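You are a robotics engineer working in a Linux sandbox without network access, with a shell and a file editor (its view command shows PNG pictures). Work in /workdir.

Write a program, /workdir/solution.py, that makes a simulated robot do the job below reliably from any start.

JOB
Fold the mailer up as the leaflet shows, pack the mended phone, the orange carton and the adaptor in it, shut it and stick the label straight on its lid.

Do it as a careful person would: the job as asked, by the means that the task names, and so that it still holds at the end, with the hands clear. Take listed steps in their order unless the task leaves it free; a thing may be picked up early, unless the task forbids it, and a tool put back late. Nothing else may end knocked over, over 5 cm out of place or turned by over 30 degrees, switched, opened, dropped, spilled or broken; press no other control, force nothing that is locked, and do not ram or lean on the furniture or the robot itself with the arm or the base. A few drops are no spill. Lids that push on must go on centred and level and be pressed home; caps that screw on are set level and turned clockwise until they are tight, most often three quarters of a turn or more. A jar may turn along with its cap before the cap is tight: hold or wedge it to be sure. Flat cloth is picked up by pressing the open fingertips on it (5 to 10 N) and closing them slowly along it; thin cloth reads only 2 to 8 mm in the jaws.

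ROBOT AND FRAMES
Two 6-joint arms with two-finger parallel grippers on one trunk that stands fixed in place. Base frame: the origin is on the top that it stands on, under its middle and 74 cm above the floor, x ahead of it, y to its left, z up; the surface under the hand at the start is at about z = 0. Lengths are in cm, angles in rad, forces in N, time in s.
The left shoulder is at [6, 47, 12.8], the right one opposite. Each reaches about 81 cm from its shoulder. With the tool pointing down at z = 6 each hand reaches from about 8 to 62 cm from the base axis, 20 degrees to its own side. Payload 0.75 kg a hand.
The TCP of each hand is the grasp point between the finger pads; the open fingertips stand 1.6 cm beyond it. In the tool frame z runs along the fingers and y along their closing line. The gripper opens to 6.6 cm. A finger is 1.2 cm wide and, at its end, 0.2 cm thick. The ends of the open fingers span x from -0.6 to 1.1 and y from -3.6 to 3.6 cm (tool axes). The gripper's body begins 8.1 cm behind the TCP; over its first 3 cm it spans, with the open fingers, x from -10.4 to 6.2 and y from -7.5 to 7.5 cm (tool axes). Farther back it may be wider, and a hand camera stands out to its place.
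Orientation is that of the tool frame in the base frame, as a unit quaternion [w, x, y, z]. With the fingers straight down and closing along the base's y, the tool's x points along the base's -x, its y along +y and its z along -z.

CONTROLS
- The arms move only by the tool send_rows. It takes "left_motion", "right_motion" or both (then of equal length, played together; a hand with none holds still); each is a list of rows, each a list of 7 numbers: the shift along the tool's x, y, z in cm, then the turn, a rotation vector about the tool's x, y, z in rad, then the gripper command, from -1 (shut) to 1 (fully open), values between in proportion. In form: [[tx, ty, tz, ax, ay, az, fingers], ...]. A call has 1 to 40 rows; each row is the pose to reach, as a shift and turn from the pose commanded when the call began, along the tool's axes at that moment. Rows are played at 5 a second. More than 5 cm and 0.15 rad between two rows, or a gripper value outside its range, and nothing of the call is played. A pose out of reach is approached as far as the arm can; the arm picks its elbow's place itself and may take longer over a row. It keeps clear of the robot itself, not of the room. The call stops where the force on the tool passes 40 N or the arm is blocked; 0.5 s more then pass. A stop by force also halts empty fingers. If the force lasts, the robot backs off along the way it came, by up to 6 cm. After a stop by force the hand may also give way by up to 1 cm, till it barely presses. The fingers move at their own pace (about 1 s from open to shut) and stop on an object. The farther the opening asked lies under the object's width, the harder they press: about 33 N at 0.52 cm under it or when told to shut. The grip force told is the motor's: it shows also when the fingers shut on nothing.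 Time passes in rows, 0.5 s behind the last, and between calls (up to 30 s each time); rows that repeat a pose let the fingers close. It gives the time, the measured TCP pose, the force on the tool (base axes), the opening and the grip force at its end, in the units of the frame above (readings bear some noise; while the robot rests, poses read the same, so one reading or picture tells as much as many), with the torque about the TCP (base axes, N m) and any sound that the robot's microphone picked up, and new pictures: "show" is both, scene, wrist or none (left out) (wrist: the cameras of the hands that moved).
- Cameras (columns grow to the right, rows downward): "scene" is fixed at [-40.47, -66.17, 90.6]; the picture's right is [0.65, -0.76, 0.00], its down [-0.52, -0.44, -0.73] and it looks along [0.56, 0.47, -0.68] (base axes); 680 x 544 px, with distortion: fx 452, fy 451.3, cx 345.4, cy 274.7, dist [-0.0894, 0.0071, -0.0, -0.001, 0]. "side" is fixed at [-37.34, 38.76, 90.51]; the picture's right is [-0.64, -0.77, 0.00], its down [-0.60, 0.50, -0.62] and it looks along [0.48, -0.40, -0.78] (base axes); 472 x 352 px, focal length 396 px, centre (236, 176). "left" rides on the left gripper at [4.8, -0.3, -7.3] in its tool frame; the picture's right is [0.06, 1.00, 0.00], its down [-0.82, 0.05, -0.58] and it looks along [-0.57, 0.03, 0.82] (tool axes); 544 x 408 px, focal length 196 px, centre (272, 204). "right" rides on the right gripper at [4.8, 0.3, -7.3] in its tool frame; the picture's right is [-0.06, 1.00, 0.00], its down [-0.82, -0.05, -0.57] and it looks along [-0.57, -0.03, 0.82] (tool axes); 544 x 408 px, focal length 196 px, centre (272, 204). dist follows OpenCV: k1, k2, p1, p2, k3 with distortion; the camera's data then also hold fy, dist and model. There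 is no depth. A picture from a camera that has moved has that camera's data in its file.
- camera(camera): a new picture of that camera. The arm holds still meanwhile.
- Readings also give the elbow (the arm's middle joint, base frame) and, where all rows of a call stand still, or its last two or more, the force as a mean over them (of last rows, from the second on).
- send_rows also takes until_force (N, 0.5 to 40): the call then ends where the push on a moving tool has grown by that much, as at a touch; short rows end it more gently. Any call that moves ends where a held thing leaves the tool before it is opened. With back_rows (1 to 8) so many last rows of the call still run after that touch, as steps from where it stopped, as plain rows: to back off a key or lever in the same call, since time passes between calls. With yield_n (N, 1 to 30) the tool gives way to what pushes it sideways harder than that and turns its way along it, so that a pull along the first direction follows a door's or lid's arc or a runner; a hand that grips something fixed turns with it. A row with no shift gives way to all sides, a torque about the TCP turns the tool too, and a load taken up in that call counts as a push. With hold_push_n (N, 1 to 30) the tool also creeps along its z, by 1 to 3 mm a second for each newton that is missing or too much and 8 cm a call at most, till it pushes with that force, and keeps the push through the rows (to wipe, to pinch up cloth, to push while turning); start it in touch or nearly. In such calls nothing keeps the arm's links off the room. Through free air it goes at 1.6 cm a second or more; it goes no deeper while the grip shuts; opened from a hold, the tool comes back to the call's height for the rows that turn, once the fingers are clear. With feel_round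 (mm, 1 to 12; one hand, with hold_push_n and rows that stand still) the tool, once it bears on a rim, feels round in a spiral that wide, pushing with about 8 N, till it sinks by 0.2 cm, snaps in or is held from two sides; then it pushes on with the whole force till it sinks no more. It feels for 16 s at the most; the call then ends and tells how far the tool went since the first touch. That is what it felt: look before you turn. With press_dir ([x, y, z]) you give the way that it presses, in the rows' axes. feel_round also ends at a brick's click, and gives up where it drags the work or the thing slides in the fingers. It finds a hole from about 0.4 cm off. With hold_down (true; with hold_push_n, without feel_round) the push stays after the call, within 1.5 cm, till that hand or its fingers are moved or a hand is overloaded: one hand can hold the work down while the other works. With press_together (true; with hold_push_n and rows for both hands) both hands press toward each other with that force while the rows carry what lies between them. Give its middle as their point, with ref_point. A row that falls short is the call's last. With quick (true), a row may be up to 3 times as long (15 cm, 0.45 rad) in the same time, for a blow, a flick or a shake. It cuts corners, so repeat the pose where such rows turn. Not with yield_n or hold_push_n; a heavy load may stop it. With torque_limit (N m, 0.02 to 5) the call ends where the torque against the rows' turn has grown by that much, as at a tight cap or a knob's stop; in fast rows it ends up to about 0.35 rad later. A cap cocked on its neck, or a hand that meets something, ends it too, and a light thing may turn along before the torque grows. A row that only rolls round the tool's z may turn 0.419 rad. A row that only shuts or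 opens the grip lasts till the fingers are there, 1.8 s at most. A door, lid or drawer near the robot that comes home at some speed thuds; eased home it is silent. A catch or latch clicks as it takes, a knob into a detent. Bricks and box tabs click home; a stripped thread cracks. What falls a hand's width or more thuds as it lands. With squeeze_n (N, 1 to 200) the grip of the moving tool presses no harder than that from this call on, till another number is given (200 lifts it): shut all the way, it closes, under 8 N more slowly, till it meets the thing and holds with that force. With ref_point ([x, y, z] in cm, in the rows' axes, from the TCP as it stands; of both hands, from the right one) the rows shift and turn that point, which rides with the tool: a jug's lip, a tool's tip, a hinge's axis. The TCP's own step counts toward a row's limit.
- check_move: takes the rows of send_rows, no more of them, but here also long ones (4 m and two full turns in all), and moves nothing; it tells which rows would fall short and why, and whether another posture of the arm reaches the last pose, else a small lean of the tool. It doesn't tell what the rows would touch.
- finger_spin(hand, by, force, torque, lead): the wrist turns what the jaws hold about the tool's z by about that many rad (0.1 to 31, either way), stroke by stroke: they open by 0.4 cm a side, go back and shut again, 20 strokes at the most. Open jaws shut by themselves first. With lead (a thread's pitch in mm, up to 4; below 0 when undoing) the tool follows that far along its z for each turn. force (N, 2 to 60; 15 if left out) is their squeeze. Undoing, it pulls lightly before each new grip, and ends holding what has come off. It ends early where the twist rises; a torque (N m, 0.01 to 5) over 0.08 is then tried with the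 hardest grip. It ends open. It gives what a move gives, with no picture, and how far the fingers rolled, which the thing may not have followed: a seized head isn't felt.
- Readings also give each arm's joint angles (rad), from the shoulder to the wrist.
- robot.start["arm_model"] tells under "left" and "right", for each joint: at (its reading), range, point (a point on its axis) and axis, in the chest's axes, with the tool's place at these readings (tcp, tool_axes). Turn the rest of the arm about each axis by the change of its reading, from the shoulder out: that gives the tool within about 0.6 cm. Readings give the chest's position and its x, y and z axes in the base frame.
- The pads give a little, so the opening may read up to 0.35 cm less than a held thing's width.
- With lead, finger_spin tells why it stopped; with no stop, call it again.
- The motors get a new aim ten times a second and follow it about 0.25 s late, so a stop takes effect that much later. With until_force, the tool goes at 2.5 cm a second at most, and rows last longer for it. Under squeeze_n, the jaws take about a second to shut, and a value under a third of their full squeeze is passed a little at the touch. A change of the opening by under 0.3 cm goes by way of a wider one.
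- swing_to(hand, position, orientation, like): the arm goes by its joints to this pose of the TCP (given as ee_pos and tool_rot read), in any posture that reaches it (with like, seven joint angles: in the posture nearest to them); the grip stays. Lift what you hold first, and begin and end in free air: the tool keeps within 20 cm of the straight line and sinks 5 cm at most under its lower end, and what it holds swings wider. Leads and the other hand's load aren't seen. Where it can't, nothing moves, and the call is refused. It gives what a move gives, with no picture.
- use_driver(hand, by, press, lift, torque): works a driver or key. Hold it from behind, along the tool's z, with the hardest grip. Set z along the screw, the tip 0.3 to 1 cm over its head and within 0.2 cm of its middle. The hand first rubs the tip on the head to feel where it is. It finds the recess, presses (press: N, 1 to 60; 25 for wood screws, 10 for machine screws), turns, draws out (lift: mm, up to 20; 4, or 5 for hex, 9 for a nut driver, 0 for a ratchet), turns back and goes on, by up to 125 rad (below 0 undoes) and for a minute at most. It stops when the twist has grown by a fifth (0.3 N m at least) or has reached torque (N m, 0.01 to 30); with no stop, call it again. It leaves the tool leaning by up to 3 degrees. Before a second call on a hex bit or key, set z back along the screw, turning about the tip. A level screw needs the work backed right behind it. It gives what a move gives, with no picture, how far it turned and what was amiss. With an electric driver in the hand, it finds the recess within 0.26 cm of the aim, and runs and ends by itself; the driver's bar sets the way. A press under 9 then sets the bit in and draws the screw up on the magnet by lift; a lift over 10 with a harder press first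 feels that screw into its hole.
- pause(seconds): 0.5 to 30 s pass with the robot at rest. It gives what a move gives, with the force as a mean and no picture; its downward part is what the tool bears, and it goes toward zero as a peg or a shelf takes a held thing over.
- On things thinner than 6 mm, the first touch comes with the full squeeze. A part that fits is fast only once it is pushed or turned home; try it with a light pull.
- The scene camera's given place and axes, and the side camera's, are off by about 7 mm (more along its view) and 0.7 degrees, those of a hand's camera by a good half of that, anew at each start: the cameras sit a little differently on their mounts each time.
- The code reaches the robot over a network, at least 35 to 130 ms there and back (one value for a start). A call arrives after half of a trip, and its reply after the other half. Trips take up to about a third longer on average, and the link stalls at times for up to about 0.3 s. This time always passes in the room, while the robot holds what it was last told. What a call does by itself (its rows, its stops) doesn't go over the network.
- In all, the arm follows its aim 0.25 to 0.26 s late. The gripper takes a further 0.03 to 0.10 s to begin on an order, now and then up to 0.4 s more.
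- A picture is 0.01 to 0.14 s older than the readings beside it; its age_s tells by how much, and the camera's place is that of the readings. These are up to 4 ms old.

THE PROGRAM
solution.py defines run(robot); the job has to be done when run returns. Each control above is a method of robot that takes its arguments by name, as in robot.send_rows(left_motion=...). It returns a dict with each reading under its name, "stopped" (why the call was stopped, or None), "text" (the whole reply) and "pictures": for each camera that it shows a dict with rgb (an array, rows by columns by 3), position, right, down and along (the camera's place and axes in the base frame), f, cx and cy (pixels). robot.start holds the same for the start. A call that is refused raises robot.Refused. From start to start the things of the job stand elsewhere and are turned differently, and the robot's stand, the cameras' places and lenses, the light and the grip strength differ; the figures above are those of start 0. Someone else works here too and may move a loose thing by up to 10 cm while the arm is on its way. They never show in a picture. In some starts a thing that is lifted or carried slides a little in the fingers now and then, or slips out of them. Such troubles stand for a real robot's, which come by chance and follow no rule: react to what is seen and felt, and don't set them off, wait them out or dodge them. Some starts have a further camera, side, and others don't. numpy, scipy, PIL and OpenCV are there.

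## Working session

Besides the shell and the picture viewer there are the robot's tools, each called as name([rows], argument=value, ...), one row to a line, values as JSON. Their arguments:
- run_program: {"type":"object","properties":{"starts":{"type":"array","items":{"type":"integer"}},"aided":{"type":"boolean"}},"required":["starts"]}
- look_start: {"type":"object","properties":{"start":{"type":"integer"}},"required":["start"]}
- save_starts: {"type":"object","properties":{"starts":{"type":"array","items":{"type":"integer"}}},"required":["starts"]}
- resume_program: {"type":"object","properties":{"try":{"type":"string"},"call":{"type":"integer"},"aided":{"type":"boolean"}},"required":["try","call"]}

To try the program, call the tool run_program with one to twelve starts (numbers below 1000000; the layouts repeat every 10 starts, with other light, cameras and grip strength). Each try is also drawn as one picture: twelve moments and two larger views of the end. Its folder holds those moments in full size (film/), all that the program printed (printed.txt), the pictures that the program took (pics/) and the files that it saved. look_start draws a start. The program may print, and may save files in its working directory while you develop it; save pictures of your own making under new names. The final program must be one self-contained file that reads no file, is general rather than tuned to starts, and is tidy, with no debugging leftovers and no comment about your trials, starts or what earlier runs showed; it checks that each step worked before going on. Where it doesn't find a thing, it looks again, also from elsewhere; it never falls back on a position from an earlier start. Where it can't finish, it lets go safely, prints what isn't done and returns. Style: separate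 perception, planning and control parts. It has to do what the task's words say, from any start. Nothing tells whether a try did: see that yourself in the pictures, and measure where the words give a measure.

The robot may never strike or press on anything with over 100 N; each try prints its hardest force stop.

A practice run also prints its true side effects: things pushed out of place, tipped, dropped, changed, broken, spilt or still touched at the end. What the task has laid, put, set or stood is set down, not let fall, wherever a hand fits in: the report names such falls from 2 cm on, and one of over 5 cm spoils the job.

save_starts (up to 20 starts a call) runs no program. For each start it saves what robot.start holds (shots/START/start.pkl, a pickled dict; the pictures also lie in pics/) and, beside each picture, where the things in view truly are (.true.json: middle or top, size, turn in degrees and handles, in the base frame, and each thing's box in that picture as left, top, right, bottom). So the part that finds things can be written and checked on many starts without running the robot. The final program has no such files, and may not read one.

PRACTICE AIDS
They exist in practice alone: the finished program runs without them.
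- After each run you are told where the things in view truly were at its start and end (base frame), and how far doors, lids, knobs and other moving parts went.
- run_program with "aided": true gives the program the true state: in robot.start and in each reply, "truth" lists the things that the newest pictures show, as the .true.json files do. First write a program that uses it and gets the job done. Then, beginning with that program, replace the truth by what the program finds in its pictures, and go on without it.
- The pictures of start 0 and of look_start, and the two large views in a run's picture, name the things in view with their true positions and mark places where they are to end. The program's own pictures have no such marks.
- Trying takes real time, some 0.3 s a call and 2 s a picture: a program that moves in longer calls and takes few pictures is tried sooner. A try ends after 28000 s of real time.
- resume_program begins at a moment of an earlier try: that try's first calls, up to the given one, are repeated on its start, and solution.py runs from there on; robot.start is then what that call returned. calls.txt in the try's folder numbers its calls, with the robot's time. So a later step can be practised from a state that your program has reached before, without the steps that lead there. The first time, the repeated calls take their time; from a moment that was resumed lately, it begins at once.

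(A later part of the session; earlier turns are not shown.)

```bash
cd /workdir && cat src/30_planning.py src/35_moves.py
```

```text
# =============================================================================
# Planning: what is in the way, and paths round it
# =============================================================================

def _finger_balls():
    """(x, y, z, radius) of balls that fill a shut finger, in the tip's frame."""
    rows = [(0, 0.15, -0.4, 0.45), (0, 0.3, -1.2, 0.6)]
    for depth, columns in ((2.2, 2), (3.4, 2), (4.8, 2), (6.4, 3), (8.3, 3)):
        inner, outer = 0.073 * depth, min(0.23 + 0.34 * depth, 2.6)
        radius = (outer - inner) / 2 + 0.2
        for x in np.linspace(-min(0.5 + 0.31 * depth, 2.6) + radius, 0.5 + 0.33 * min(depth, 6.4) - radius, columns):
            rows.append((x, (inner + outer) / 2, -depth, radius))
    return np.array(rows)


FINGER_BALLS = _finger_balls()
BODY_BALLS = np.array([(x, y, -11.2, 1.7) for x in (-0.9, 1.4) for y in np.linspace(-6.1, 6.1, 6)]
                      + [(3.5, 0, -9.9, 1.1), (5.2, 0, -9.7, 1.2)]
                      + [(0, 0, -depth, 3.4) for depth in (13.5, 16.5, 19.5, 22)]
                      + [(-5, 0, -14.3, 2.3), (-8.4, -0.6, -14, 2.4), (-8.4, 0.6, -14, 2.4)])
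FINGERTIP_BALLS = 4


def hand_balls(tip, gap):
    """The gripper as balls; the first few are the fingers' ends."""
    finger = FINGER_BALLS + [0, gap / 2, 0, 0]
    balls = np.vstack([np.stack([finger, finger * [1, -1, 1, 1]], 1).reshape(-1, 4), BODY_BALLS])
    return np.c_[tip @ balls[:, :3], balls[:, 3]]


def ball_row(start, end, radius, count):
    return np.c_[np.linspace(start, end, count), np.full(count, radius)]


NO_LOAD = np.zeros((0, 4))


def arm_balls(model, joints, gap, load=NO_LOAD):
    """The gripper, the forearm and a load (given in the tip's frame) as balls."""
    tcp, points, _ = model.chain.links(joints + model.values[:6])
    foot = model.foot(model.values)
    tip = foot @ tcp @ TIP
    return np.vstack([hand_balls(tip, gap), ball_row(foot @ points[4], foot @ points[2], 3.6, 9)[1:],
                      np.c_[tip @ load[:, :3], load[:, 3]]])


TRUNK_BALLS = np.vstack([ball_row((0, 0, 1), (0, 0, 6), 4.9, 3), ball_row((-1, 0, 10), (-14, 0, 50), 2.8, 16)]
                        + [[(6, 47 * s, 4, 11), (6, 47 * s, 12, 9)] for s in (1, -1)])
# The board behind the table, and the back corners, where the leaflet's stand and the tape are kept.
KEEP_OUT = {"board": Block.standing(69.5, 0, 0, (20, 200, 90)), "tape": Block.standing(55, 42, 0, (13, 30, 5)),
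            "leaflet": Block(Pose((39, -50, 0), turn(EY, 30)) @ Pose((8, 0, 15)), (16, 51, 34))}


class Room:
    """What a hand has to keep clear of: blocks, the mailer's panels, the robot and further balls."""

    def __init__(self, blocks, mailer=None, angles=None, balls=()):
        self.blocks, self.balls = {**KEEP_OUT, **blocks}, np.vstack([TRUNK_BALLS, *balls])
        self.panels = {name: (mailer @ pose).inv() for name, pose in panel_poses(angles).items()} if mailer else {}

    def gaps(self, balls):
        """For each obstacle, how far the nearest of these balls is from it."""
        centres, radii = balls[:, :3], balls[:, 3]
        found = {"table": (centres[:, 2] - radii).min(),
                 "robot": (cdist(centres, self.balls[:, :3]) - radii[:, None] - self.balls[:, 3]).min()}
        for name, block in self.blocks.items():
            found[name] = (block.distances(centres) - radii).min()
        for name, to_panel in self.panels.items():
            local = to_panel @ centres
            found[name] = (np.hypot(beside_panel(name, local), local[:, 2] - CARD / 2) - CARD / 2 - radii).min()
        return found

    def clearance(self, balls, but=()):
        return min(gap for name, gap in self.gaps(balls).items() if name not in but)


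def joint_margin(chain, joints):
    """How far the arm is from its joints' limits and from a straight wrist."""
    return min((joints - chain.limits[:, 0]).min(), (chain.limits[:, 1] - joints).min(), abs(joints[4]) - 0.12)


def posture(model, tip):
    """The joint angles for a tip pose with the wrist the usual way round, or None."""
    chain = model.chain
    waist = chain.home[0] + np.radians(heading(tip.p - chain.points[0]) - heading(chain.tcp.p - chain.points[0]))
    for roll in (0, 2, -2):
        joints = model.joints_for(tip, vec(waist, 0.1, 2.0, 0, 1.0, roll))
        joints[[3, 5]] = wrap(joints[[3, 5]], 2 * np.pi)
        if np.abs(model.tip(joints).minus(tip)).max() < 0.02 and joints[4] > 0:
            return joints if joint_margin(chain, joints) > 0.04 else None
    return None


JOINT_REACH = vec(45, 45, 35, 20, 22, 11)


def plan_route(model, start, goal, gap, room, load=NO_LOAD, margin=1.5):
    """Joint angles that lead from start to goal through free air, or None.

    Two trees grow towards each other. Near its ends the route may be as close
    to things as the ends are themselves.
    """
    def apart(a, b):
        return np.linalg.norm((a - b) * JOINT_REACH, axis=-1)

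    ends = [(q, min(room.clearance(arm_balls(model, q, gap, load)) - 0.2, margin)) for q in (start, goal)]

    def free(q):
        needed = min([margin] + [least + 0.1 * apart(q, end) for end, least in ends])
        return joint_margin(model.chain, q) > 0.03 and room.clearance(arm_balls(model, q, gap, load)) >= needed

    def advance(a, b, limit=np.inf):
        """The farthest free point on the way from a to b."""
        count, last = int(apart(a, b) / 1.2) + 1, a
        for k in range(1, count + 1):
            q = a + (b - a) * k / count
            if k * 1.2 > limit or not free(q):
                return last
            last = q
        return b

    def shorten(route):
        """Leaves out corners, and cuts across those that stay."""
        for cut in (0.5, 0.3, 0.2):
            k = 0
            while k < len(route) - 2:
                far = next((j for j in range(len(route) - 1, k + 1, -1) if advance(route[k], route[j]) is route[j]), k + 1)
                route = route[:k + 1] + route[far:]
                k += 1
            for k in range(len(route) - 2, 0, -1):
                a, b = (route[k] + (route[k + side] - route[k]) * cut for side in (-1, 1))
                if advance(a, b) is b:
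                    route = route[:k] + [a, b] + route[k + 1:]
        return route[1:]

    random = np.random.default_rng(0)
    trees = [[[start]], [[goal]]]
    for attempt in range(600):
        grown, other = trees[attempt % 2], trees[1 - attempt % 2]
        target = start if attempt == 0 else start + (goal - start) * random.random() + random.normal(
            0, 8 + attempt / 20, 6) / JOINT_REACH - [0, 0.1, 0.2, 0, 0, 0]
        branch = min(grown, key=lambda path: apart(path[-1], target))
        branch = branch + [advance(branch[-1], target, 15)]
        grown.append(branch)
        meeting = min(other, key=lambda path: apart(path[-1], branch[-1]))
        reached = advance(meeting[-1], branch[-1])
        if reached is branch[-1]:
            return shorten((branch + meeting[::-1])[::1 if attempt % 2 == 0 else -1])
        other.append(meeting + [reached])
    return None


# ---- the hands' paths, in the mailer's frame ----

def look_up(table, x):
    """The other columns of a table at a value of its first."""
    first, *others = np.array(table, float).T
    return [np.interp(x, first, column) for column in others]


def finger_at(point, axes, gap, towards):
    """The waypoint (tip pose, opening) that puts the finger on the side `towards` at a point."""
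    return Pose(point, axes) @ Pose((0, -np.sign(axes[:, 1] @ towards) * gap / 2, 0)), gap


def backed(waypoint, distance):
    return waypoint[0] @ Pose((0, 0, -distance)), waypoint[1]


def raised(waypoint, height):
    return waypoint[0].shifted(height * EZ), waypoint[1]


def opened(waypoint, gap):
    return waypoint[0], gap


SHUT_FINGER_EDGES = np.array([(x, s * y, -depth) for depth in np.arange(0, 8, 0.1) for s in (1, -1)
                              for x in (-0.5 - 0.31 * depth, 0.5 + 0.24 * depth)
                              for y in (0.073 * depth, 0.23 + 0.34 * depth)])


def stick_behind(angles, panels, u, v, axes):
    """The waypoint at which the shut fingers just touch the back of level panels, their tip behind a point."""
    pose = panel_poses(angles)[panels[0]]
    points = SHUT_FINGER_EDGES @ (pose.R.T @ axes).T + (u, v, 0)
    behind = np.any([beside_panel(name, points) == 0 for name in panels], axis=0)
    return Pose(pose @ vec(u, v, -points[behind, 2].max()), axes), 0


# A stance is (azimuth, tilt, camera): see Moves.stance.
# (back wall's angle, distance from its crease, v, azimuth, tilt)
BACK_WALL_UP = [(25, 13.9, 14, 90, 56), (38, 13.9, 13.8, 80, 62), (52, 13.5, 13.3, 65, 72), (70, 12, 12, 55, 72),
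                (85, 9, 8, 55, 62), (100, 6, 5, 55, 52), (115, 6, 4, 52, 48), (130, 6, 3, 50, 45),
                (145, 6, 3, 45, 42), (160, 6, 3, 45, 42), (170, 6, 3, 45, 42)]
BACK_WALL_RELEASE = [(150, 6, 4, 50, 45), (130, 6, 4, 50, 45), (110, 6, 4, 50, 45), (90, 6, 4, 50, 45), (65, 6, 6, 60, 62)]
# Strokes of (ear's angle, stance). The lid is in the way of a back ear, so that takes two.
EAR_STROKES = {"front": [[(-15, 150, 25, -60), (15, 140, 22, -60), (45, 120, 22, -30), (75, 100, 22, 0),
                          (105, 100, 22, 0), (135, 80, 20, 0), (170, 60, 22, 0)]],
               "back": [[(-15, 65, 52, 120), (20, 72, 52, 125), (105, 80, 52, 150)],
                        [(35, 165, 40, 10), (90, 165, 33, 0), (170, 168, 33, 0)]]}
# (outer wall's angle, angle of the two further creases, distance from the base, tilt, camera)
SIDE_UP = [(10, 0, 13.7, 30, 30), (25, 4, 13.2, 30, 30), (45, 6, 12.8, 32, 30), (60, 8, 12.6, 35, 30),
           (75, 10, 12.5, 35, 30), (90, 12, 12.5, 35, 25)]
# (inner wall's angle to the base, distance from its crease, tilt, camera, opening, outer (1) or inner (-1) finger)
SIDE_OVER = [(125, 4.6, 35, 20, 4, 1), (140, 4.5, 37, 18, 4, 1), (148, 4.5, 38, 18, 2, 1), (151, 4.4, 34, 18, 0, 1),
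             (152, 4.3, 24, 15, 0, -1), (153, 4.2, 23, 15, 3, -1), (154, 4, 24, 15, 6.6, -1)]
SIDE_DOWN = [(161, 4, 31, 15, 6.3, -1), (170, 4, 32, 15, 5.9, -1), (190, 4, 28, 12, 5.7, -1),
             (210, 4, 20, 8, 4.9, -1), (230, 4.2, 12, 4, 3.8, -1)]
SIDE_PRESS = (3, 3.2, 42)  # u, z, lean
# (wing's angle, lid's angle, u and v in the flat blank, stance)
WING_STROKE = [(-15, 8, 17.6, 13.8, 45, 50, 170), (15, 10, 17.6, 13.8, 50, 50, 170), (45, 16, 17.8, 13.9, 65, 35, 155),
               (75, 18, 18, 13.9, 85, 27, 150), (105, 12, 18.3, 13.8, 120, 27, 125), (135, 0, 18.3, 13.8, 140, 27, 120),
               (155, -8, 18.3, 13.8, 150, 35, 120), (176, -8, 18.3, 13.8, 165, 45, 120)]
# For each thing its v in the box, and the way (u, z, lean) of the middle of its underside.
WAYS_IN = {"phone": (1.5, [(-1.3, 9, 22), (0.3, 5.5, 19), (3.1, 2.2, 18), (3.4, 1.15, 18)]),
           "carton": (4, [(-1.5, 9, 22), (-1.1, 5.5, 10), (-1.5, 2.8, -2), (-1.9, 0.8, -4)]),
           "adaptor": (-3.8, [(-1.5, 9, 22), (-1.1, 5.5, 10), (-1.3, 2.8, -2), (-1.6, 0.5, -4)])}
GRASP_HEIGHT = 0.5
# (lid's angle from shut, tuck flap's angle, the fingers' distances from their crease on lid and flap, tilt)
LID_DOWN = [(99, 59, 1.5, 4.2, 40), (92, 88, 2, 4.3, 40), (70, 100, 3, 4.3, 35), (45, 110, 4, 4.2, 25),
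            (33, 110, 4, 4, 20), (22, 100, 4, 3.3, 15)]
# (lid's angle from shut, distance from the flap's crease, lean, tilt)
LID_HOME = [(15, 3.5, 15, 10), (8, 3, 8, 5), (0, 3, 0, 0)]
LID_TOP, LID_MIDDLE = 7.15, 0.2


class Moves:
    """Waypoints for one hand. The figures are the left hand's; for the right hand they are mirrored."""

    def __init__(self, side):
        self.side, self.suffix = side, "L" if side > 0 else "R"
        self.mirror, self.outward = vec(1, side, 1), side * EY

    def stance(self, azimuth, tilt, camera):
        """Tool axes: the hand leans by tilt towards azimuth, and its camera looks from the heading `camera`."""
        body = vec(cosd(azimuth) * sind(tilt), sind(azimuth) * sind(tilt), cosd(tilt))
        return tool_axes(-self.mirror * body, self.mirror * vec(cosd(camera), sind(camera), 0))

    def at(self, u, v, z, stance, gap=0):
        return Pose(self.mirror * (u, v, z), self.stance(*stance)), gap

    def parked(self):
        """In the base frame."""
        return self.at(26, 30, 27, (0, 0, 135), FULL_OPENING)

    def over_blank(self):
        """Varied poses from which the hand's camera sees the blank, in base axes from its middle."""
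        return [self.at(4, 4, 20, (0, 0, 180), FULL_OPENING), self.at(4, 12, 12, (160, 30, 117), FULL_OPENING),
                self.at(12, 4, 15, (0, 0, 59), FULL_OPENING), self.at(6, 12, 11, (29, 32, 31), FULL_OPENING),
                self.at(8, -4, 13, (90, 31, 180), FULL_OPENING)]

    def lookouts(self):
        """Poses, in the base frame, from which the hand's camera looks down on its side of the table."""
        return [self.at(x, y, 22, (azimuth, 25, azimuth + 180), FULL_OPENING)
                for x, y, azimuth in ((22, 29, -50), (27, 42, -15), (10, 22, -80), (30, 15, -50))]

    def in_notch(self, slack=0.0, z=0.0):
        """Shut fingers in the notch between a back ear and a wing."""
        return self.at(13.8 + slack / 4, 12.3 + slack, z, (90, -7, 0))

    # -- holding --

    def on_back_wall(self):
        return self.at(8.9, -3.5, CARD, (85, 35, 170))

    def on_base(self):
        return self.at(0, -2, CARD, (70, 35, 136))

    def on_base_from_front(self):
        return self.at(-3.3, 4, CARD, (165, 42, 0), 5)

    def on_base_at_back(self):
        return self.at(3, -1, CARD, (100, 30, 0))

    def round_front_wall(self, angle, height=5.3, gap=0):
        pose, _ = self.at(-HALF_DEPTH, 6, CARD / 2 + height, (90, 25, 90))
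        return hinge(vec(-HALF_DEPTH, 0, CARD / 2), EY, angle - 90) @ pose, gap

    # -- front and back wall --

    def before_edge(self, distance, z, base_angle=0):
        """One finger before the blank's front edge, which is tipped up about the back crease."""
        edge = hinge(vec(HALF_DEPTH, 0, 0), EY, base_angle) @ (self.mirror * (-13.25, 6, 0))
        return finger_at(edge + (-distance, 0, z), self.stance(180, 8, 90), 5, -EX)

    def at_front(self, u, z):
        axes = turn(EY, -35) @ self.stance(90, 25, 90)
        return finger_at(self.mirror * (u, 7, z), axes, 3, -EX)

    def behind_front_wall(self, angle):
        u, _, z = panel_poses({"front": angle})["front"] @ vec(-HALF_DEPTH - 5.5, 0, -0.05)
        return self.at_front(u, z)

    def under_wing(self, outside=0.0, z=0.8):
        return self.at(19.8, 14 + outside, z, (90, 52, 90))

    def behind_back_wall(self, angle, distance, v, azimuth, tilt):
        panels = ["back", "backear" + self.suffix, "lid", "wing" + self.suffix]
        return stick_behind({"back": angle}, panels, HALF_DEPTH + distance, self.side * v,
                            self.stance(azimuth, tilt, azimuth))

    # -- ears --

    def round_back_ear(self, wall_angle, ear_angle, gap=0):
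        name = "backear" + self.suffix
        pose, _ = self.at(HALF_DEPTH, 13.6, CARD / 2 + 3.8, (90, 40, 90))
        on_ear = panel_poses({"back": 90})["back"].inv() @ pose
        return panel_poses({"back": wall_angle, name: ear_angle})[name] @ on_ear, gap

    def behind_ear(self, wall, stroke, angle, wall_angle=86):
        name = wall + "ear" + self.suffix
        return stick_behind({wall: wall_angle, name: angle}, [name], 9.15 if wall == "back" else -9.15,
                            self.side * 14.3, self.stance(*look_up(stroke, angle)))

    # -- side walls --

    def on_inner_wall(self, outer, top, inner, distance):
        names = [name + self.suffix for name in ("outer", "top", "inner")]
        return panel_poses(dict(zip(names, (outer, top, inner))))[names[2]] @ (self.mirror * (-1.2, 18.1 + distance, -0.05))

    def under_side(self, v, z):
        return finger_at(self.mirror * (-1.2, v, z), self.stance(90, 30, 30), 4, self.outward)

    def raising_side(self, outer, bend, distance, tilt, camera):
        axes = turn(EY, -5 * outer / 90) @ self.stance(90, tilt, camera)
        return finger_at(self.on_inner_wall(outer, bend, bend, distance - 7.8), axes, 4, self.outward)

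    def curling_side(self, angle, distance, tilt, camera, gap, finger):
        top = min(angle - 102, 92)
        axes = turn(EY, -5) @ self.stance(90, tilt, camera)
        return finger_at(self.on_inner_wall(90, top, angle - 90 - top, distance), axes, gap, finger * self.outward)

    def regaining_side(self, outer):
        """The open fingers round a curled side that has sprung back to this angle."""
        pose, gap = self.curling_side(185, 4, 29, 12, FULL_OPENING, -1)
        return pose.shifted(self.mirror * (0, 4 * cosd(outer), 4 * sind(outer) - 4)), gap

    def astride_side(self, u, z, lean, gap):
        """A finger on either side of the double wall. Leaning far forward brings the gripper's body down on its ridge."""
        return finger_at(self.mirror * (u, 10.5, z), turn(EY, -lean) @ self.stance(90, 0, 0), gap, self.outward)

    # -- wings, tuck flap and lid --

    def behind_wing(self, angle, lid_angle=None):
        name = "wing" + self.suffix
        usual, u, v, *stance = look_up(WING_STROKE, angle)
        angles = {"back": 86, "lid": usual if lid_angle is None else lid_angle, name: angle}
        return stick_behind(angles, [name], u, self.side * v, self.stance(*stance))

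    def round_tuck(self, lid_angle, tuck_angle, gap=0):
        axes = tool_axes(-EX * cosd(30) - self.outward * sind(30), self.outward)
        return panel_poses({"back": 85, "lid": lid_angle, "tuck": tuck_angle})["tuck"] @ Pose(
            self.mirror * (28.8, 2, CARD / 2), axes), gap

    def astride_lid(self, ajar, tuck_angle, on_lid, on_tuck, tilt):
        """One finger behind the lid and one behind the tuck flap."""
        poses = panel_poses({"back": 86, "lid": 94 - ajar, "tuck": tuck_angle})
        a, b = poses["lid"] @ vec(25.2 - on_lid, 0, 0), poses["tuck"] @ vec(25.2 + on_tuck, 0, 0)
        down = np.cross(EY, unit(a - b))
        down *= -np.sign(down[2])
        return Pose((a + b) / 2, tool_axes(down * cosd(tilt) - self.outward * sind(tilt), self.outward)), np.linalg.norm(a - b)

    def on_lid(self, ajar, distance, lean, tilt):
        point = panel_poses({"back": 87, "lid": 93 - ajar})["lid"] @ vec(25.2 - distance, 0, -CARD / 2)
        return finger_at(point, turn(EY, -lean) @ self.stance(90, tilt, 90), FULL_OPENING, EX)

    # -- packing and labelling --

    def packing(self, name, stage):
        """The tip's pose on the way into the box, for a thing that is held as planned."""
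        v, way = WAYS_IN[name]
        u, z, lean = way[stage]
        return Pose(self.mirror * (u, v, z), turn(EY, -lean)) @ Pose((0, 0, GRASP_HEIGHT), self.stance(0, 0, 90))

    def with_label(self, x, z, elevation, gap=0):
        """The fingers point along x and down; the rear or lower one is at (x, z)."""
        axes = tool_axes(vec(cosd(elevation), 0, -sind(elevation)), self.outward)
        return finger_at(vec(x, 0, z), axes, gap, -EX)

    def dabbing(self, u, v=0.0, height=0.0):
        return self.at(u, v, LID_TOP + height, (60, 30, 150))


# ---- where the mailer is worked on ----

WALLS_UP = {"front": 87, "back": 85}
LEFT_ROLLED = {**WALLS_UP, "outerL": 90, "topL": 85, "innerL": 95, "frontearL": 90, "backearL": 90}
TRAY = {**LEFT_ROLLED, "outerR": 90, "topR": 85, "innerR": 95, "frontearR": 90, "backearR": 90}


def side_keys(moves):
    """The waypoints of the work on one side that need the most room."""
    return ([moves.behind_ear(wall, stroke, angle) for wall, strokes in EAR_STROKES.items() for stroke in strokes
             for angle in (stroke[0][0], stroke[-1][0])]
            + [moves.under_side(26.5, 0.3), moves.curling_side(*SIDE_OVER[0]), moves.astride_side(*SIDE_PRESS, 3.6)]
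            + [moves.raising_side(*row) for row in SIDE_UP[1:5:2]] + [moves.round_front_wall(87, 9, 3)])


def work_phases():
    """For each phase: the mailer's usual place, its shape, and each hand's key waypoints."""
    left, right = Moves(1), Moves(-1)
    walls = {"left": [left.in_notch(), left.on_back_wall(), left.on_base(), left.on_base_at_back(), left.under_wing(3)]
             + [left.behind_back_wall(*row) for row in BACK_WALL_UP[::3]] + side_keys(left),
             "right": [right.in_notch(), right.before_edge(1.5, 0), right.at_front(-15.5, 0.5), right.behind_front_wall(165),
                       right.on_base_from_front(), right.round_front_wall(87, 9, 3)]
             + [right.round_back_ear(90, angle, 3) for angle in (0, -50, -102)]}
    second_side = {"left": [left.round_front_wall(87, 9, 3)] + [left.round_tuck(-5, angle) for angle in (0, 116)],
                   "right": side_keys(right)}
    for hand, moves in (("left", left), ("right", right)):
        second_side[hand] += [moves.behind_wing(angle) for angle in (-25, 75, 176)]
    packing = {"left": [(left.packing(name, stage), 6) for name in ITEMS for stage in (0, -1)]
               + [backed(left.astride_lid(*LID_DOWN[0]), 4), left.astride_lid(*LID_DOWN[1]), left.dabbing(3)],
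               "right": [right.with_label(-2, LID_TOP + 8, 42), right.with_label(-8, LID_TOP + 2, 42, 2)]}
    return {"walls": (flat_pose(25, -2, 0), {}, walls),
            "second side": (flat_pose(23, 5, 0), LEFT_ROLLED, second_side),
            "packing": (flat_pose(28, 2, 0), TRAY, packing)}


def swept_balls(place, angles, keys):
    """The room that the mailer and the grippers take up in a phase."""
    edges = place @ folded_edges(angles)
    return np.vstack([np.c_[edges, np.full(len(edges), 0.3)]]
                     + [hand_balls(place @ pose, gap) for waypoints in keys.values() for pose, gap in waypoints])


def choose_place(hands, phase, room):
    """The place nearest to a phase's usual one at which everything has room and is within reach."""
    usual, angles, keys = phase
    balls = swept_balls(Pose(), angles, keys)
    steps = sorted(product(range(-6, 5), range(-8, 13), range(-20, 21, 5)), key=lambda d: d[0] ** 2 + d[1] ** 2 / 2 + d[2] ** 2 / 2)
    for needed in (1.2, 0.4):
        for x, y, yaw in steps:
            place = flat_pose(*usual.p[:2] + (x, y), usual.yaw + yaw)
            if room.clearance(np.c_[place @ balls[:, :3], balls[:, 3]], but=["table"]) > needed and all(
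                    within_reach(hands[name], place @ pose, gap, room) for name in keys for pose, gap in keys[name]):
                return place
    raise Failed("there is no room to work on the mailer")


def within_reach(hand, tip, gap, room):
    joints = posture(hand.model, tip)
    return (joints is not None and joint_margin(hand.model.chain, joints) > 0.1
            and room.clearance(arm_balls(hand.model, joints, gap), but=["table"]) > 0.3)


def slide_route(start, goal, angles, room):
    """Poses by which the mailer slides over the table past what stands on it."""
    edges = folded_edges(angles)
    balls = np.c_[edges, np.full(len(edges), 0.3)]

    def poses(*corners):
        legs = [(a, b.minus(a)) for a, b in zip(corners, corners[1:])]
        return [a.nudged(d * share) for a, d in legs
                for share in np.linspace(0, 1, int(np.linalg.norm(d * [1, 1, 1, 30, 30, 30])) + 2)[1:]]

    def cost(route):
        gaps = [room.gaps(np.c_[pose @ edges, balls[:, 3]]) for pose in route]
        crowding = [max(1.5 - gap[name], 0) ** 2 * (0.2 if name in KEEP_OUT else 1) for gap in gaps for name in room.blocks]
        return len(route) + 10 * sum(crowding)

    ways = product(*[(a, (a + b) / 2, b) for a, b in zip((*start.p[:2], start.yaw), (*goal.p[:2], goal.yaw))])
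    return min((poses(start, flat_pose(*way), goal) for way in ways), key=cost)


def free_spot(hand, name, taken, room):
    """A place to set a thing aside: clear of the balls `taken`, and easy to pick from again."""
    size, shoulder = ITEMS[name], hand.model.chain.points[0]
    for x, y in sorted(product(range(4, 46, 2), range(20, 58, 2)), key=lambda p: (p[0] - 30) ** 2 + (p[1] - 34) ** 2):
        block = Block.standing(x, y, heading(vec(x, y, 0) - shoulder), size)
        if ((block.distances(taken[:, :3]) - taken[:, 3]).min() > 2.5 and room.clearance(block.balls(), but=["table"]) > 3
                and grasp_for(hand, block, room, 1.5)):
            return block
    raise Failed(f"there is no free spot for the {name}")


def grasp_for(hand, block, room, needed=0.0):
    """The best tip pose to take a thing across its width from above, or None."""
    options = []
    for sign in (1, -1):
        tip = Pose((*block.pose.p[:2], block.pose.p[2] - block.size[2] / 2 + GRASP_HEIGHT), tool_axes(-EZ, sign * block.pose.R[:, 0]))
        joints = posture(hand.model, tip)
        if joints is not None and posture(hand.model, tip.shifted(6 * EZ)) is not None:
            clearance = room.clearance(arm_balls(hand.model, joints, FULL_OPENING), but=["table"])
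            if clearance > needed:
                options.append((min(clearance, 2) + joint_margin(hand.model.chain, joints) - abs(joints[5]) / 4, tip))
    return max(options, key=lambda option: option[0])[1] if options else None
```

```bash
cd /workdir && cat src/40_control.py && sed -n 1,330p src/50_job.py
```

```text
# =============================================================================
# Control
# =============================================================================

HANDS = {"left": 1, "right": -1}
ROW_TIME = 0.2


def read_pose(reply, hand):
    w, x, y, z = reply[hand + "_tool_rot"]
    return Pose(reply[hand + "_ee_pos"], Rotation.from_quat([x, y, z, w]).as_matrix())


class Hand:
    """One arm: its model, its latest readings, what it was told and what is wanted of it."""

    def __init__(self, start, name):
        self.name, self.side, self.moves = name, HANDS[name], Moves(HANDS[name])
        self.chain = Chain(start, name)
        camera = View(start["pictures"][name], name).pose
        self.model = ArmModel(self.chain, read_pose(start, name).inv() @ camera)
        self.read(start)
        self.accept_place()
        self.gap, self.load, self.push_depth = self.opening, NO_LOAD, 0.0

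    def read(self, reply):
        self.read_tcp = read_pose(reply, self.name)
        self.joints = self.chain.inverse(self.read_tcp, np.array(reply[self.name + "_joint angles"])[JOINTS])
        self.force = vec(*reply[self.name + "_wrist_force"])
        self.opening = reply[self.name + "_opening"]

    def guess_aim(self):
        """After a stop the robot aims at where it stood; from there it has sagged a little."""
        sag, play = self.chain.sag_and_play(self.joints)
        self.aim, self.aim_known = self.chain.forward(self.joints - np.clip(0, sag - play, sag + play)), False

    def accept_place(self):
        self.guess_aim()
        self.wanted, self.lean, self.push = self.joints.copy(), np.zeros(6), np.zeros(3)

    @property
    def tip(self):
        return self.model.tip(self.joints)

    @property
    def goal(self):
        return self.model.tip(self.wanted)

    def balls(self):
        return arm_balls(self.model, self.joints, self.opening, self.load)

    def aim_for(self, joints):
        """The TCP pose to command so that the joints, with their sag and friction, get to these angles."""
        step = joints - self.wanted
        self.lean = np.where(np.abs(step) > 3e-4, np.sign(step), self.lean)
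        self.wanted = joints
        sag, play = self.chain.sag_and_play(joints)
        lead = self.chain.deflection(joints, self.push, self.push_depth)
        self.lean = np.where(np.abs(lead) > 0.2 * play, np.sign(lead), self.lean)
        return self.chain.forward(joints - sag + self.lean * play + lead)

    def solve(self, tip, seed):
        joints, limits = self.model.joints_for(tip, seed), self.chain.limits
        if (np.abs(self.model.tip(joints).minus(tip)).max() > 0.02
                or (joints < limits[:, 0] + 0.04).any() or (joints > limits[:, 1] - 0.04).any()):
            raise Failed(f"the {self.name} hand cannot reach {tip.p.round(1)}")
        return joints

    def line(self, waypoints, speed):
        """Rows (joints, opening) along straight lines through waypoints (tip pose, opening)."""
        rows, pose, joints, gap = [], self.goal, self.wanted, self.gap
        for end, end_gap in waypoints:
            delta = end.minus(pose)
            count = int(max(np.linalg.norm(delta[:3]) / min(speed * ROW_TIME, 3.0), np.linalg.norm(delta[3:]) / 0.1,
                            abs(end_gap - gap) / 1.4)) + 1
            for k in range(1, count + 1):
                joints = self.solve(pose.nudged(delta * k / count), joints)
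                rows.append((joints, gap + (end_gap - gap) * k / count))
            pose, gap = end, end_gap
        return rows

    def through(self, route, gap, speed):
        """Rows along straight lines in joint space."""
        rows, joints = [], self.wanted
        for end in route:
            count = int(np.linalg.norm((end - joints) * JOINT_REACH) / (speed * ROW_TIME)) + 1
            rows += [(joints + (end - joints) * k / count, gap) for k in range(1, count + 1)]
            joints = end
        return rows


class Rig:
    """Both arms, the cameras and the microphone."""

    def __init__(self, robot):
        self.robot = robot
        self.hands = {name: Hand(robot.start, name) for name in HANDS}
        self.fixed_cameras = {name: None for name in robot.start["pictures"] if name not in HANDS}
        self.clicks = 0

    def call(self, control, **arguments):
        try:
            reply = getattr(self.robot, control)(**arguments)
        except self.robot.Refused as refusal:
            raise Failed(f"{control} was refused: {refusal}") from None
        if control != "camera":
            for hand in self.hands.values():
                hand.read(reply)
        self.clicks += sum(line.count("click") for line in reply["text"].split("\n") if "heard" in line)
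        return reply

    def look(self, name):
        view = View(self.call("camera", camera=name)["pictures"][name], name)
        if name in HANDS:
            hand = self.hands[name]
            view.joints, view.opening, view.pose = hand.joints, hand.opening, hand.model.camera(hand.joints)
        else:
            view.pose = self.fixed_cameras[name] or view.pose
        return view

    def look_all(self):
        return [self.look(name) for name in [*self.fixed_cameras, *self.hands]]

    def wait(self, seconds):
        self.call("pause", seconds=seconds)

    def swing(self, hand, tip):
        """Goes through free air by the joints; this also makes the commanded pose known."""
        joints = hand.model.joints_for(tip, hand.wanted)
        aim = hand.aim_for(joints)
        x, y, z, w = Rotation.from_matrix(aim.R).as_quat().tolist()
        reply = self.call("swing_to", hand=hand.name, position=aim.p.tolist(), orientation=[w, x, y, z],
                          like=np.insert(joints, 2, 0.0).tolist())
        hand.aim, hand.aim_known = aim, True
        if reply["stopped"]:
            hand.accept_place()
            raise Failed(f"the {hand.name} hand was stopped: {reply['stopped']}")

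    def play(self, paths):
        """Plays rows (joints, opening) for one hand or both together."""
        rows, last = [], {hand: hand.aim for hand in paths}
        for k in range(max(len(path) for path in paths.values())):
            row = {hand: path[min(k, len(path) - 1)] for hand, path in paths.items()}
            aims = {hand: hand.aim_for(joints) for hand, (joints, _) in row.items()}
            steps = {hand: aims[hand].minus(last[hand]) for hand in paths}
            parts = int(max(max(np.linalg.norm(d[:3]) / 4.8, np.linalg.norm(d[3:]) / 0.145) for d in steps.values())) + 1
            rows += [{hand: (last[hand].nudged(steps[hand] * i / parts), row[hand][1]) for hand in paths}
                     for i in range(1, parts + 1)]
            last = aims
        try:
            while rows:
                rows = self.send(rows)
        except Failed:
            for hand in self.hands.values():
                hand.accept_place()
            raise

    def send(self, rows):
        """Sends the first of these rows {hand: (aim, opening)} and gives back those that are left."""
        motions = {}
        for hand in rows[0]:
            to_tool, motion = hand.aim.inv(), []
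            for row in rows[:40]:
                hand.aim, hand.gap = row[hand]
                step = to_tool @ hand.aim
                motion.append([*step.p.tolist(), *logm(step.R).tolist(), float(np.clip(2 * hand.gap / FULL_OPENING - 1, -1, 1))])
            motions[hand.name + "_motion"] = motion
        reply = self.call("send_rows", **motions)
        if reply["stopped"] and "left the tool" in reply["stopped"] and not any(len(hand.load) for hand in rows[0]):
            # A panel that slides off empty fingers is no reason to stop.
            return self.take_up(rows[int(re.search(r"stopped in row (\d+)", reply["text"]).group(1)) - 1:])
        if reply["stopped"] or "out of reach" in reply["text"]:
            raise Failed(f"a move ended early: {reply['stopped'] or 'out of reach'}")
        return rows[40:]

    def take_up(self, rows):
        """Rows that go on after a stop, which has made both hands go slack."""
        holding = {hand: (hand.aim, hand.gap) for hand in self.hands.values() if hand not in rows[0] and hand.push.any()}
        for hand in self.hands.values():
            hand.guess_aim()
        waiting = {hand: (hand.aim, gap) for hand, (_, gap) in rows[0].items()}
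        rows = [{**holding, **row} for row in [waiting] * 3 + rows]
        halfway = [{hand: (hand.aim.nudged(aim.minus(hand.aim) / 2), gap) for hand, (aim, gap) in row.items()} for row in rows[:4:3]]
        return halfway[:1] + rows[:3] + [{**halfway[1], **holding}] + rows[3:]


# =============================================================================
# The job
# =============================================================================

BASE_FRAME = Pose()


class Worker:
    """Looks, moves and holds, with what is known of the table kept up to date."""

    def __init__(self, robot):
        self.rig = Rig(robot)
        self.left, self.right = self.rig.hands["left"], self.rig.hands["right"]
        self.mailer, self.blocks, self.label = Mailer(), {}, None
        self.holder = None

    # -- looking --

    def observe(self, **expected):
        """Updates the mailer's pose and shape; `expected` are the angles that the last move should have left."""
        self.mailer.track(self.rig.look_all(), expected)

    def angle(self, panel):
        return self.mailer.angles.get(panel, 0.0)

    # -- moving --

    def other(self, hand):
        return self.left if hand is self.right else self.right

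    def room(self, hand, but=None):
        return Room({name: block for name, block in self.blocks.items() if name != but},
                    self.mailer.pose, self.mailer.angles, [self.other(hand).balls()])

    def go(self, hand, *waypoints, speed=8.0, frame=None):
        """Straight through waypoints, which are in the mailer's frame unless another is given."""
        frame = frame or self.mailer.pose
        self.rig.play({hand: hand.line([(frame @ pose, gap) for pose, gap in waypoints], speed)})

    def travel(self, hand, waypoint, frame=None, but=None):
        """Through free air, round whatever is in the way."""
        tip, gap = (frame or self.mailer.pose) @ waypoint[0], waypoint[1]
        joints = posture(hand.model, tip)
        route = joints is not None and plan_route(hand.model, hand.wanted, joints, max(gap, hand.opening),
                                                  self.room(hand, but), hand.load)
        if not route:
            raise Failed(f"the {hand.name} hand has no way to {tip.p.round(1)}")
        self.rig.play({hand: hand.through(route, gap, 22)})
        if not hand.aim_known or np.linalg.norm(hand.tip.p - tip.p) > 0.6:
            self.rig.swing(hand, tip)

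    def stay(self, hand, gap=None, push=None, rows=2):
        """Changes the opening or the force with which the hand pushes, without moving it."""
        hand.push = hand.push if push is None else push
        self.go(hand, *[(hand.goal, hand.gap if gap is None else gap)] * rows, frame=BASE_FRAME)

    def draw_back(self, hand, distance, rise=0.0):
        """Stops pushing, rises a little and backs away along the fingers."""
        hand.push = np.zeros(3)
        start = raised((hand.goal, hand.gap), rise)
        self.go(hand, start, backed(start, distance), speed=12, frame=BASE_FRAME)

    def park(self, hand):
        pose, gap = hand.moves.parked()
        self.travel(hand, (pose, 0 if len(hand.load) else gap), BASE_FRAME)

    # -- holding the mailer --

    def press(self, hand, waypoint, force=12):
        """Sets the fingertips on a spot and keeps pushing down."""
        pose, gap = waypoint
        corner = np.abs(pose.R[2, :2]) @ (FINGER_HALF_WIDTH, FINGER_END + gap / 2)
        self.travel(hand, backed(raised(waypoint, 1.8 + self.angle("base") / 4), 1.8))
        self.go(hand, raised(waypoint, corner + 0.5), speed=15)
        self.go(hand, raised(waypoint, corner - 0.15), speed=3)
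        self.stay(hand, push=-force * EZ)

    def hold_wall(self, hand):
        """This hand pinches the front wall and holds it upright; then the other one lets go."""
        if self.holder is not hand:
            angle = self.angle("front")
            self.travel(hand, hand.moves.round_front_wall(angle, 9, 3))
            self.go(hand, hand.moves.round_front_wall(angle, gap=3))
            self.stay(hand, gap=0, rows=3)
            if not 0.1 < hand.opening < 0.7:
                raise Failed("the front wall is not in the fingers")
            self.let_go_of_wall()
            self.holder = hand
        self.lean_wall(87)

    def lean_wall(self, angle, force=10):
        self.holder.push = self.mailer.pose.R @ vec(3 * (angle > 90), 0, -force)
        self.go(self.holder, *[self.holder.moves.round_front_wall(angle)] * 2)

    def let_go_of_wall(self):
        hand, self.holder = self.holder, None
        if hand:
            self.stay(hand, push=np.zeros(3), rows=1)
            self.stay(hand, gap=3, rows=1)
            self.draw_back(hand, 4.5)

    def stand_back(self, keep_hold):
        """Takes the hands away from the work after something went wrong."""
        for hand in sorted(self.rig.hands.values(), key=lambda hand: hand is self.holder):
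            if hand is self.holder and keep_hold and 0.1 < hand.opening < 0.7:
                continue
            if hand is self.holder:
                self.holder = None
            for move in (lambda: self.stay(hand, hand.gap if len(hand.load) else max(hand.gap, hand.opening + 1), np.zeros(3)),
                         lambda: self.draw_back(hand, 5, 0.5), lambda: self.park(hand)):
                try:
                    move()
                except Failed as trouble:
                    print(f"While standing back: {trouble}.")

    def attempt(self, title, step, done, tries=4):
        """Does a step until its check passes."""
        for attempt in range(tries):
            try:
                step()
                if done():
                    return
                print(f"{title}: not yet as it should be.")
            except Failed as trouble:
                print(f"{title}: {trouble}.")
            self.stand_back(keep_hold=attempt < 2)
            self.mailer.search(self.rig.look_all())
            if done():
                return
        raise Failed(f"{tries} tries did not do it")


class Job(Worker):
    """The steps of the job."""

    def __init__(self, robot):
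        super().__init__(robot)
        self.phases = work_phases()
        self.calibrated, self.places, self.packed, self.clicked = False, {}, set(), set()
        self.carried, self.labelled = None, False

    def steps(self):
        """(title, action, check) in the order of the work."""
        left, right, angle = self.left, self.right, self.angle

        def side(hand):
            s = hand.moves.suffix
            return [(f"turn the {hand.name} {wall} ear in", partial(self.fold_ear, hand, wall),
                     lambda name=wall + "ear" + s: angle(name) > 80) for wall in ("back", "front")] + [
                (f"roll the {hand.name} side over", partial(self.roll_side, hand),
                 lambda: hand in self.clicked and angle("outer" + s) > 80)]

        def wing(hand):
            return (f"fold the {hand.name} wing", partial(self.fold_wing, hand), lambda: angle("wing" + hand.moves.suffix) > 85)

        def place(phase, move):
            return f"bring the mailer to its place for the {phase}", partial(move, phase), partial(self.in_place, phase)

        return [("find the mailer and the things", self.survey, lambda: self.calibrated and len(self.blocks) == 4),
                place("walls", self.drag_blank),
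                ("lift the front edge", self.lift_front_edge, lambda: angle("back") > 8 or angle("front") > 15),
                ("crease the front wall", self.crease_front_wall, lambda: angle("front") > 15),
                ("fold the back wall", self.fold_back_wall, lambda: angle("back") > 60),
                ("fold the front wall", self.fold_front_wall, lambda: angle("front") > 60),
                ("prop the back wall", self.prop_back_wall, lambda: angle("backearR") < -35),
                *side(left), place("second side", partial(self.shift_mailer, left)), *side(right),
                wing(right), wing(left),
                ("fold the tuck flap", self.fold_tuck, lambda: angle("tuck") > 49),
                place("packing", partial(self.shift_mailer, right)),
                *[(f"pack the {name}", partial(self.pack, name), lambda name=name: name in self.packed) for name in ITEMS],
                ("shut the lid", self.shut_lid, lambda: angle("back") + angle("lid") > 174),
                ("stick the label on", self.stick_label, lambda: self.labelled)]

    # -- finding things --

    def survey(self):
        for hand in self.rig.hands.values():
            self.rig.swing(hand, hand.moves.parked()[0])
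        if not self.calibrated:
            self.calibrate()
        self.find_label()
        self.find_items(list(ITEMS))

    def calibrate(self):
        """Finds the flat blank, and uses it to measure the errors of the arms and the cameras."""
        blank, _ = find_blank(self.rig.look_all())
        calibration = Calibration({name: hand.model for name, hand in self.rig.hands.items()}, blank)
        for hand in self.rig.hands.values():
            views, centre = [], Pose((np.clip(blank.p[0], 18, 26), hand.side * np.clip(hand.side * blank.p[1], -6, 10), 0))
            for waypoint in hand.moves.over_blank():
                shifts = (centre.shifted(k * hand.moves.outward) for k in range(0, 30, 2))
                self.go(hand, waypoint, speed=20, frame=next(
                    (frame for frame in shifts if posture(hand.model, frame @ waypoint[0]) is not None), centre))
                views.append(self.rig.look(hand.name))
            self.go(hand, raised((hand.goal, hand.gap), 10), hand.moves.parked(), speed=20, frame=BASE_FRAME)
            if not calibration.add_hand(hand.name, views):
                raise Failed(f"the {hand.name} camera's pictures do not fit the blank")
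        for name in self.rig.fixed_cameras:
            self.rig.fixed_cameras[name] = calibration.fixed_camera(self.rig.look(name))
        self.mailer.pose, self.calibrated = calibration.blank, True

    def lookout_views(self, hand):
        """Pictures from ever more places."""
        views = [self.rig.look(name) for name in self.rig.fixed_cameras]
        for waypoint in hand.moves.lookouts():
            self.travel(hand, waypoint, BASE_FRAME)
            views.append(self.rig.look(hand.name))
            yield views

    def find_items(self, names):
        for views in self.lookout_views(self.left):
            found = {name: locate_item(name, views) for name in names}
            self.blocks.update({name: block for name, block in found.items() if block})
            names = [name for name in names if not found[name]]
            if not names:
                return
        raise Failed(f"the {names[0]} is nowhere to be seen")

    def find_label(self):
        for views in self.lookout_views(self.right):
            if self.note_label(locate_label(views)):
                return
        raise Failed("the label is nowhere to be seen")

    def note_label(self, label):
        if label:
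            self.label = label
            self.blocks["feeder"] = Block.standing(*(label @ vec(FEEDER_BEHIND_LABEL - 1.2, 0, 0))[:2], label.yaw, FEEDER + (2.4, 0, 0))
        return label

    # -- bringing the mailer to where it is worked on --

    def in_place(self, phase):
        if phase not in self.places:
            return False
        off = self.mailer.pose.minus(self.places[phase])
        return np.linalg.norm(off[:2]) < 1.8 and abs(np.degrees(off[5])) < 5

    def drag_blank(self, phase):
        """Clears the way, and draws the flat blank along with a hand in the notch on either side."""
        fixed = Room({"feeder": self.blocks["feeder"]})
        places = {name: choose_place(self.rig.hands, each, fixed) for name, each in self.phases.items()}
        self.places[phase] = places[phase]
        route = slide_route(self.mailer.pose, places[phase], {}, fixed)
        taken = np.vstack([swept_balls(places[name], *each[1:]) for name, each in self.phases.items()]
                          + [swept_balls(pose, {}, {"left": [self.left.moves.in_notch()]}) for pose in [self.mailer.pose] + route])
        for name in ITEMS:
            if (self.blocks[name].distances(taken[:, :3]) - taken[:, 3]).min() < 1.5:
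                spot = free_spot(self.left, name, taken, self.room(self.left, but=name))
                self.pick(name)
                self.set_down(spot)
        hands = self.rig.hands.values()
        for hand in hands:
            self.travel(hand, hand.moves.in_notch(2, 5))
        self.observe()

        def both(waypoints, speed):
            self.rig.play({hand: hand.line(waypoints(hand), speed) for hand in hands})

        def in_notch(hand, place, slack, z):
            return place @ hand.moves.in_notch(slack, z)[0], 0

        start = self.mailer.pose
        both(lambda hand: [in_notch(hand, start, 1.2, 1)], 12)
        both(lambda hand: [in_notch(hand, start, 1.2, -0.3)], 3)
        floor = {hand: hand.tip.p[2] - 0.05 for hand in hands}
        route = slide_route(start, places[phase], {}, fixed)
        both(lambda hand: [in_notch(hand, start, slack, floor[hand]) for slack in (0.6, 0, -0.6)]
             + [in_notch(hand, place, -0.6, floor[hand]) for place in route], 15)
        both(lambda hand: [in_notch(hand, places[phase], 0.6, 0.5), in_notch(hand, places[phase], 1, 8)], 8)
        self.mailer.pose = places[phase]
        self.observe()

    def shift_mailer(self, hand, phase):
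        """Slides the mailer along by its front wall."""
        room = Room({name: block for name, block in self.blocks.items() if name not in self.packed})
        self.places[phase] = place = choose_place(self.rig.hands, self.phases[phase], room)
        self.hold_wall(hand)
        self.park(self.other(hand))
        self.stay(hand, push=np.zeros(3), rows=1)
        self.observe(front=87)
        grip = self.mailer.pose.inv() @ hand.goal
        route = slide_route(self.mailer.pose, place, self.mailer.angles, room)
        self.go(hand, *[(pose @ grip, 0) for pose in route], speed=6, frame=BASE_FRAME)
        self.mailer.pose = place
        self.observe()

    # -- folding --

    def lift_front_edge(self):
        """With the back wall held down, a finger's pad on the cut front edge tips the blank up about the back crease."""
        hand, edge = self.right, self.right.moves.before_edge
        self.press(self.left, self.left.moves.on_back_wall(), 18)
        self.travel(hand, edge(1.5, 4))
        self.observe()

        def offset():
            u, _, z = (self.mailer.pose.inv() @ hand.tip).p - edge(0, 0)[0].p
            return -u, z

        for top in (30, 54):
            self.go(hand, edge(1.5, 4), edge(0.9, 0.7), speed=15)
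            self.go(hand, edge(0.9, -0.4), speed=3)
            floor = offset()[1]
            self.go(hand, edge(-2, floor - 0.1), speed=2)
            touch = offset()[0]
            self.go(hand, *[edge(max(touch, -0.4) - 2.8 if angle < 32 else touch - 0.7, floor, angle)
                            for angle in range(6, top + 1, 6)], speed=11)
            self.go(hand, *[edge(touch + 0.2 * k, floor, top * (1 - k / 8)) for k in range(1, 5)], edge(1.5, floor, 0.35 * top), speed=10)
        self.observe(base=15, back=15)

    def crease_front_wall(self):
        """Bends the front wall just so far that a finger gets under it again once the base lies flat."""
        hand, moves = self.right, self.right.moves
        self.travel(hand, moves.at_front(-15, 6))
        self.go(hand, moves.at_front(-14.5, 0.7), moves.at_front(-12, 0.7), speed=10)
        self.draw_back(self.left, 5, 2)
        self.press(self.left, self.left.moves.on_base())
        self.mailer.angles["base"] = 0
        self.go(hand, *map(moves.behind_front_wall, np.linspace(8, 68, 5)))
        self.go(hand, *map(moves.behind_front_wall, np.linspace(68, 15, 4)), moves.at_front(-15.5, 2), moves.at_front(-15.5, 7),
                moves.at_front(-12, 13), speed=12)
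        self.observe(base=0, front=30, back=15)

    def fold_back_wall(self):
        """Pressing the base down lifts the lid; a hand gets under its wing and folds the back wall far over."""
        hand, moves = self.left, self.left.moves
        self.draw_back(hand, 6, 2)
```

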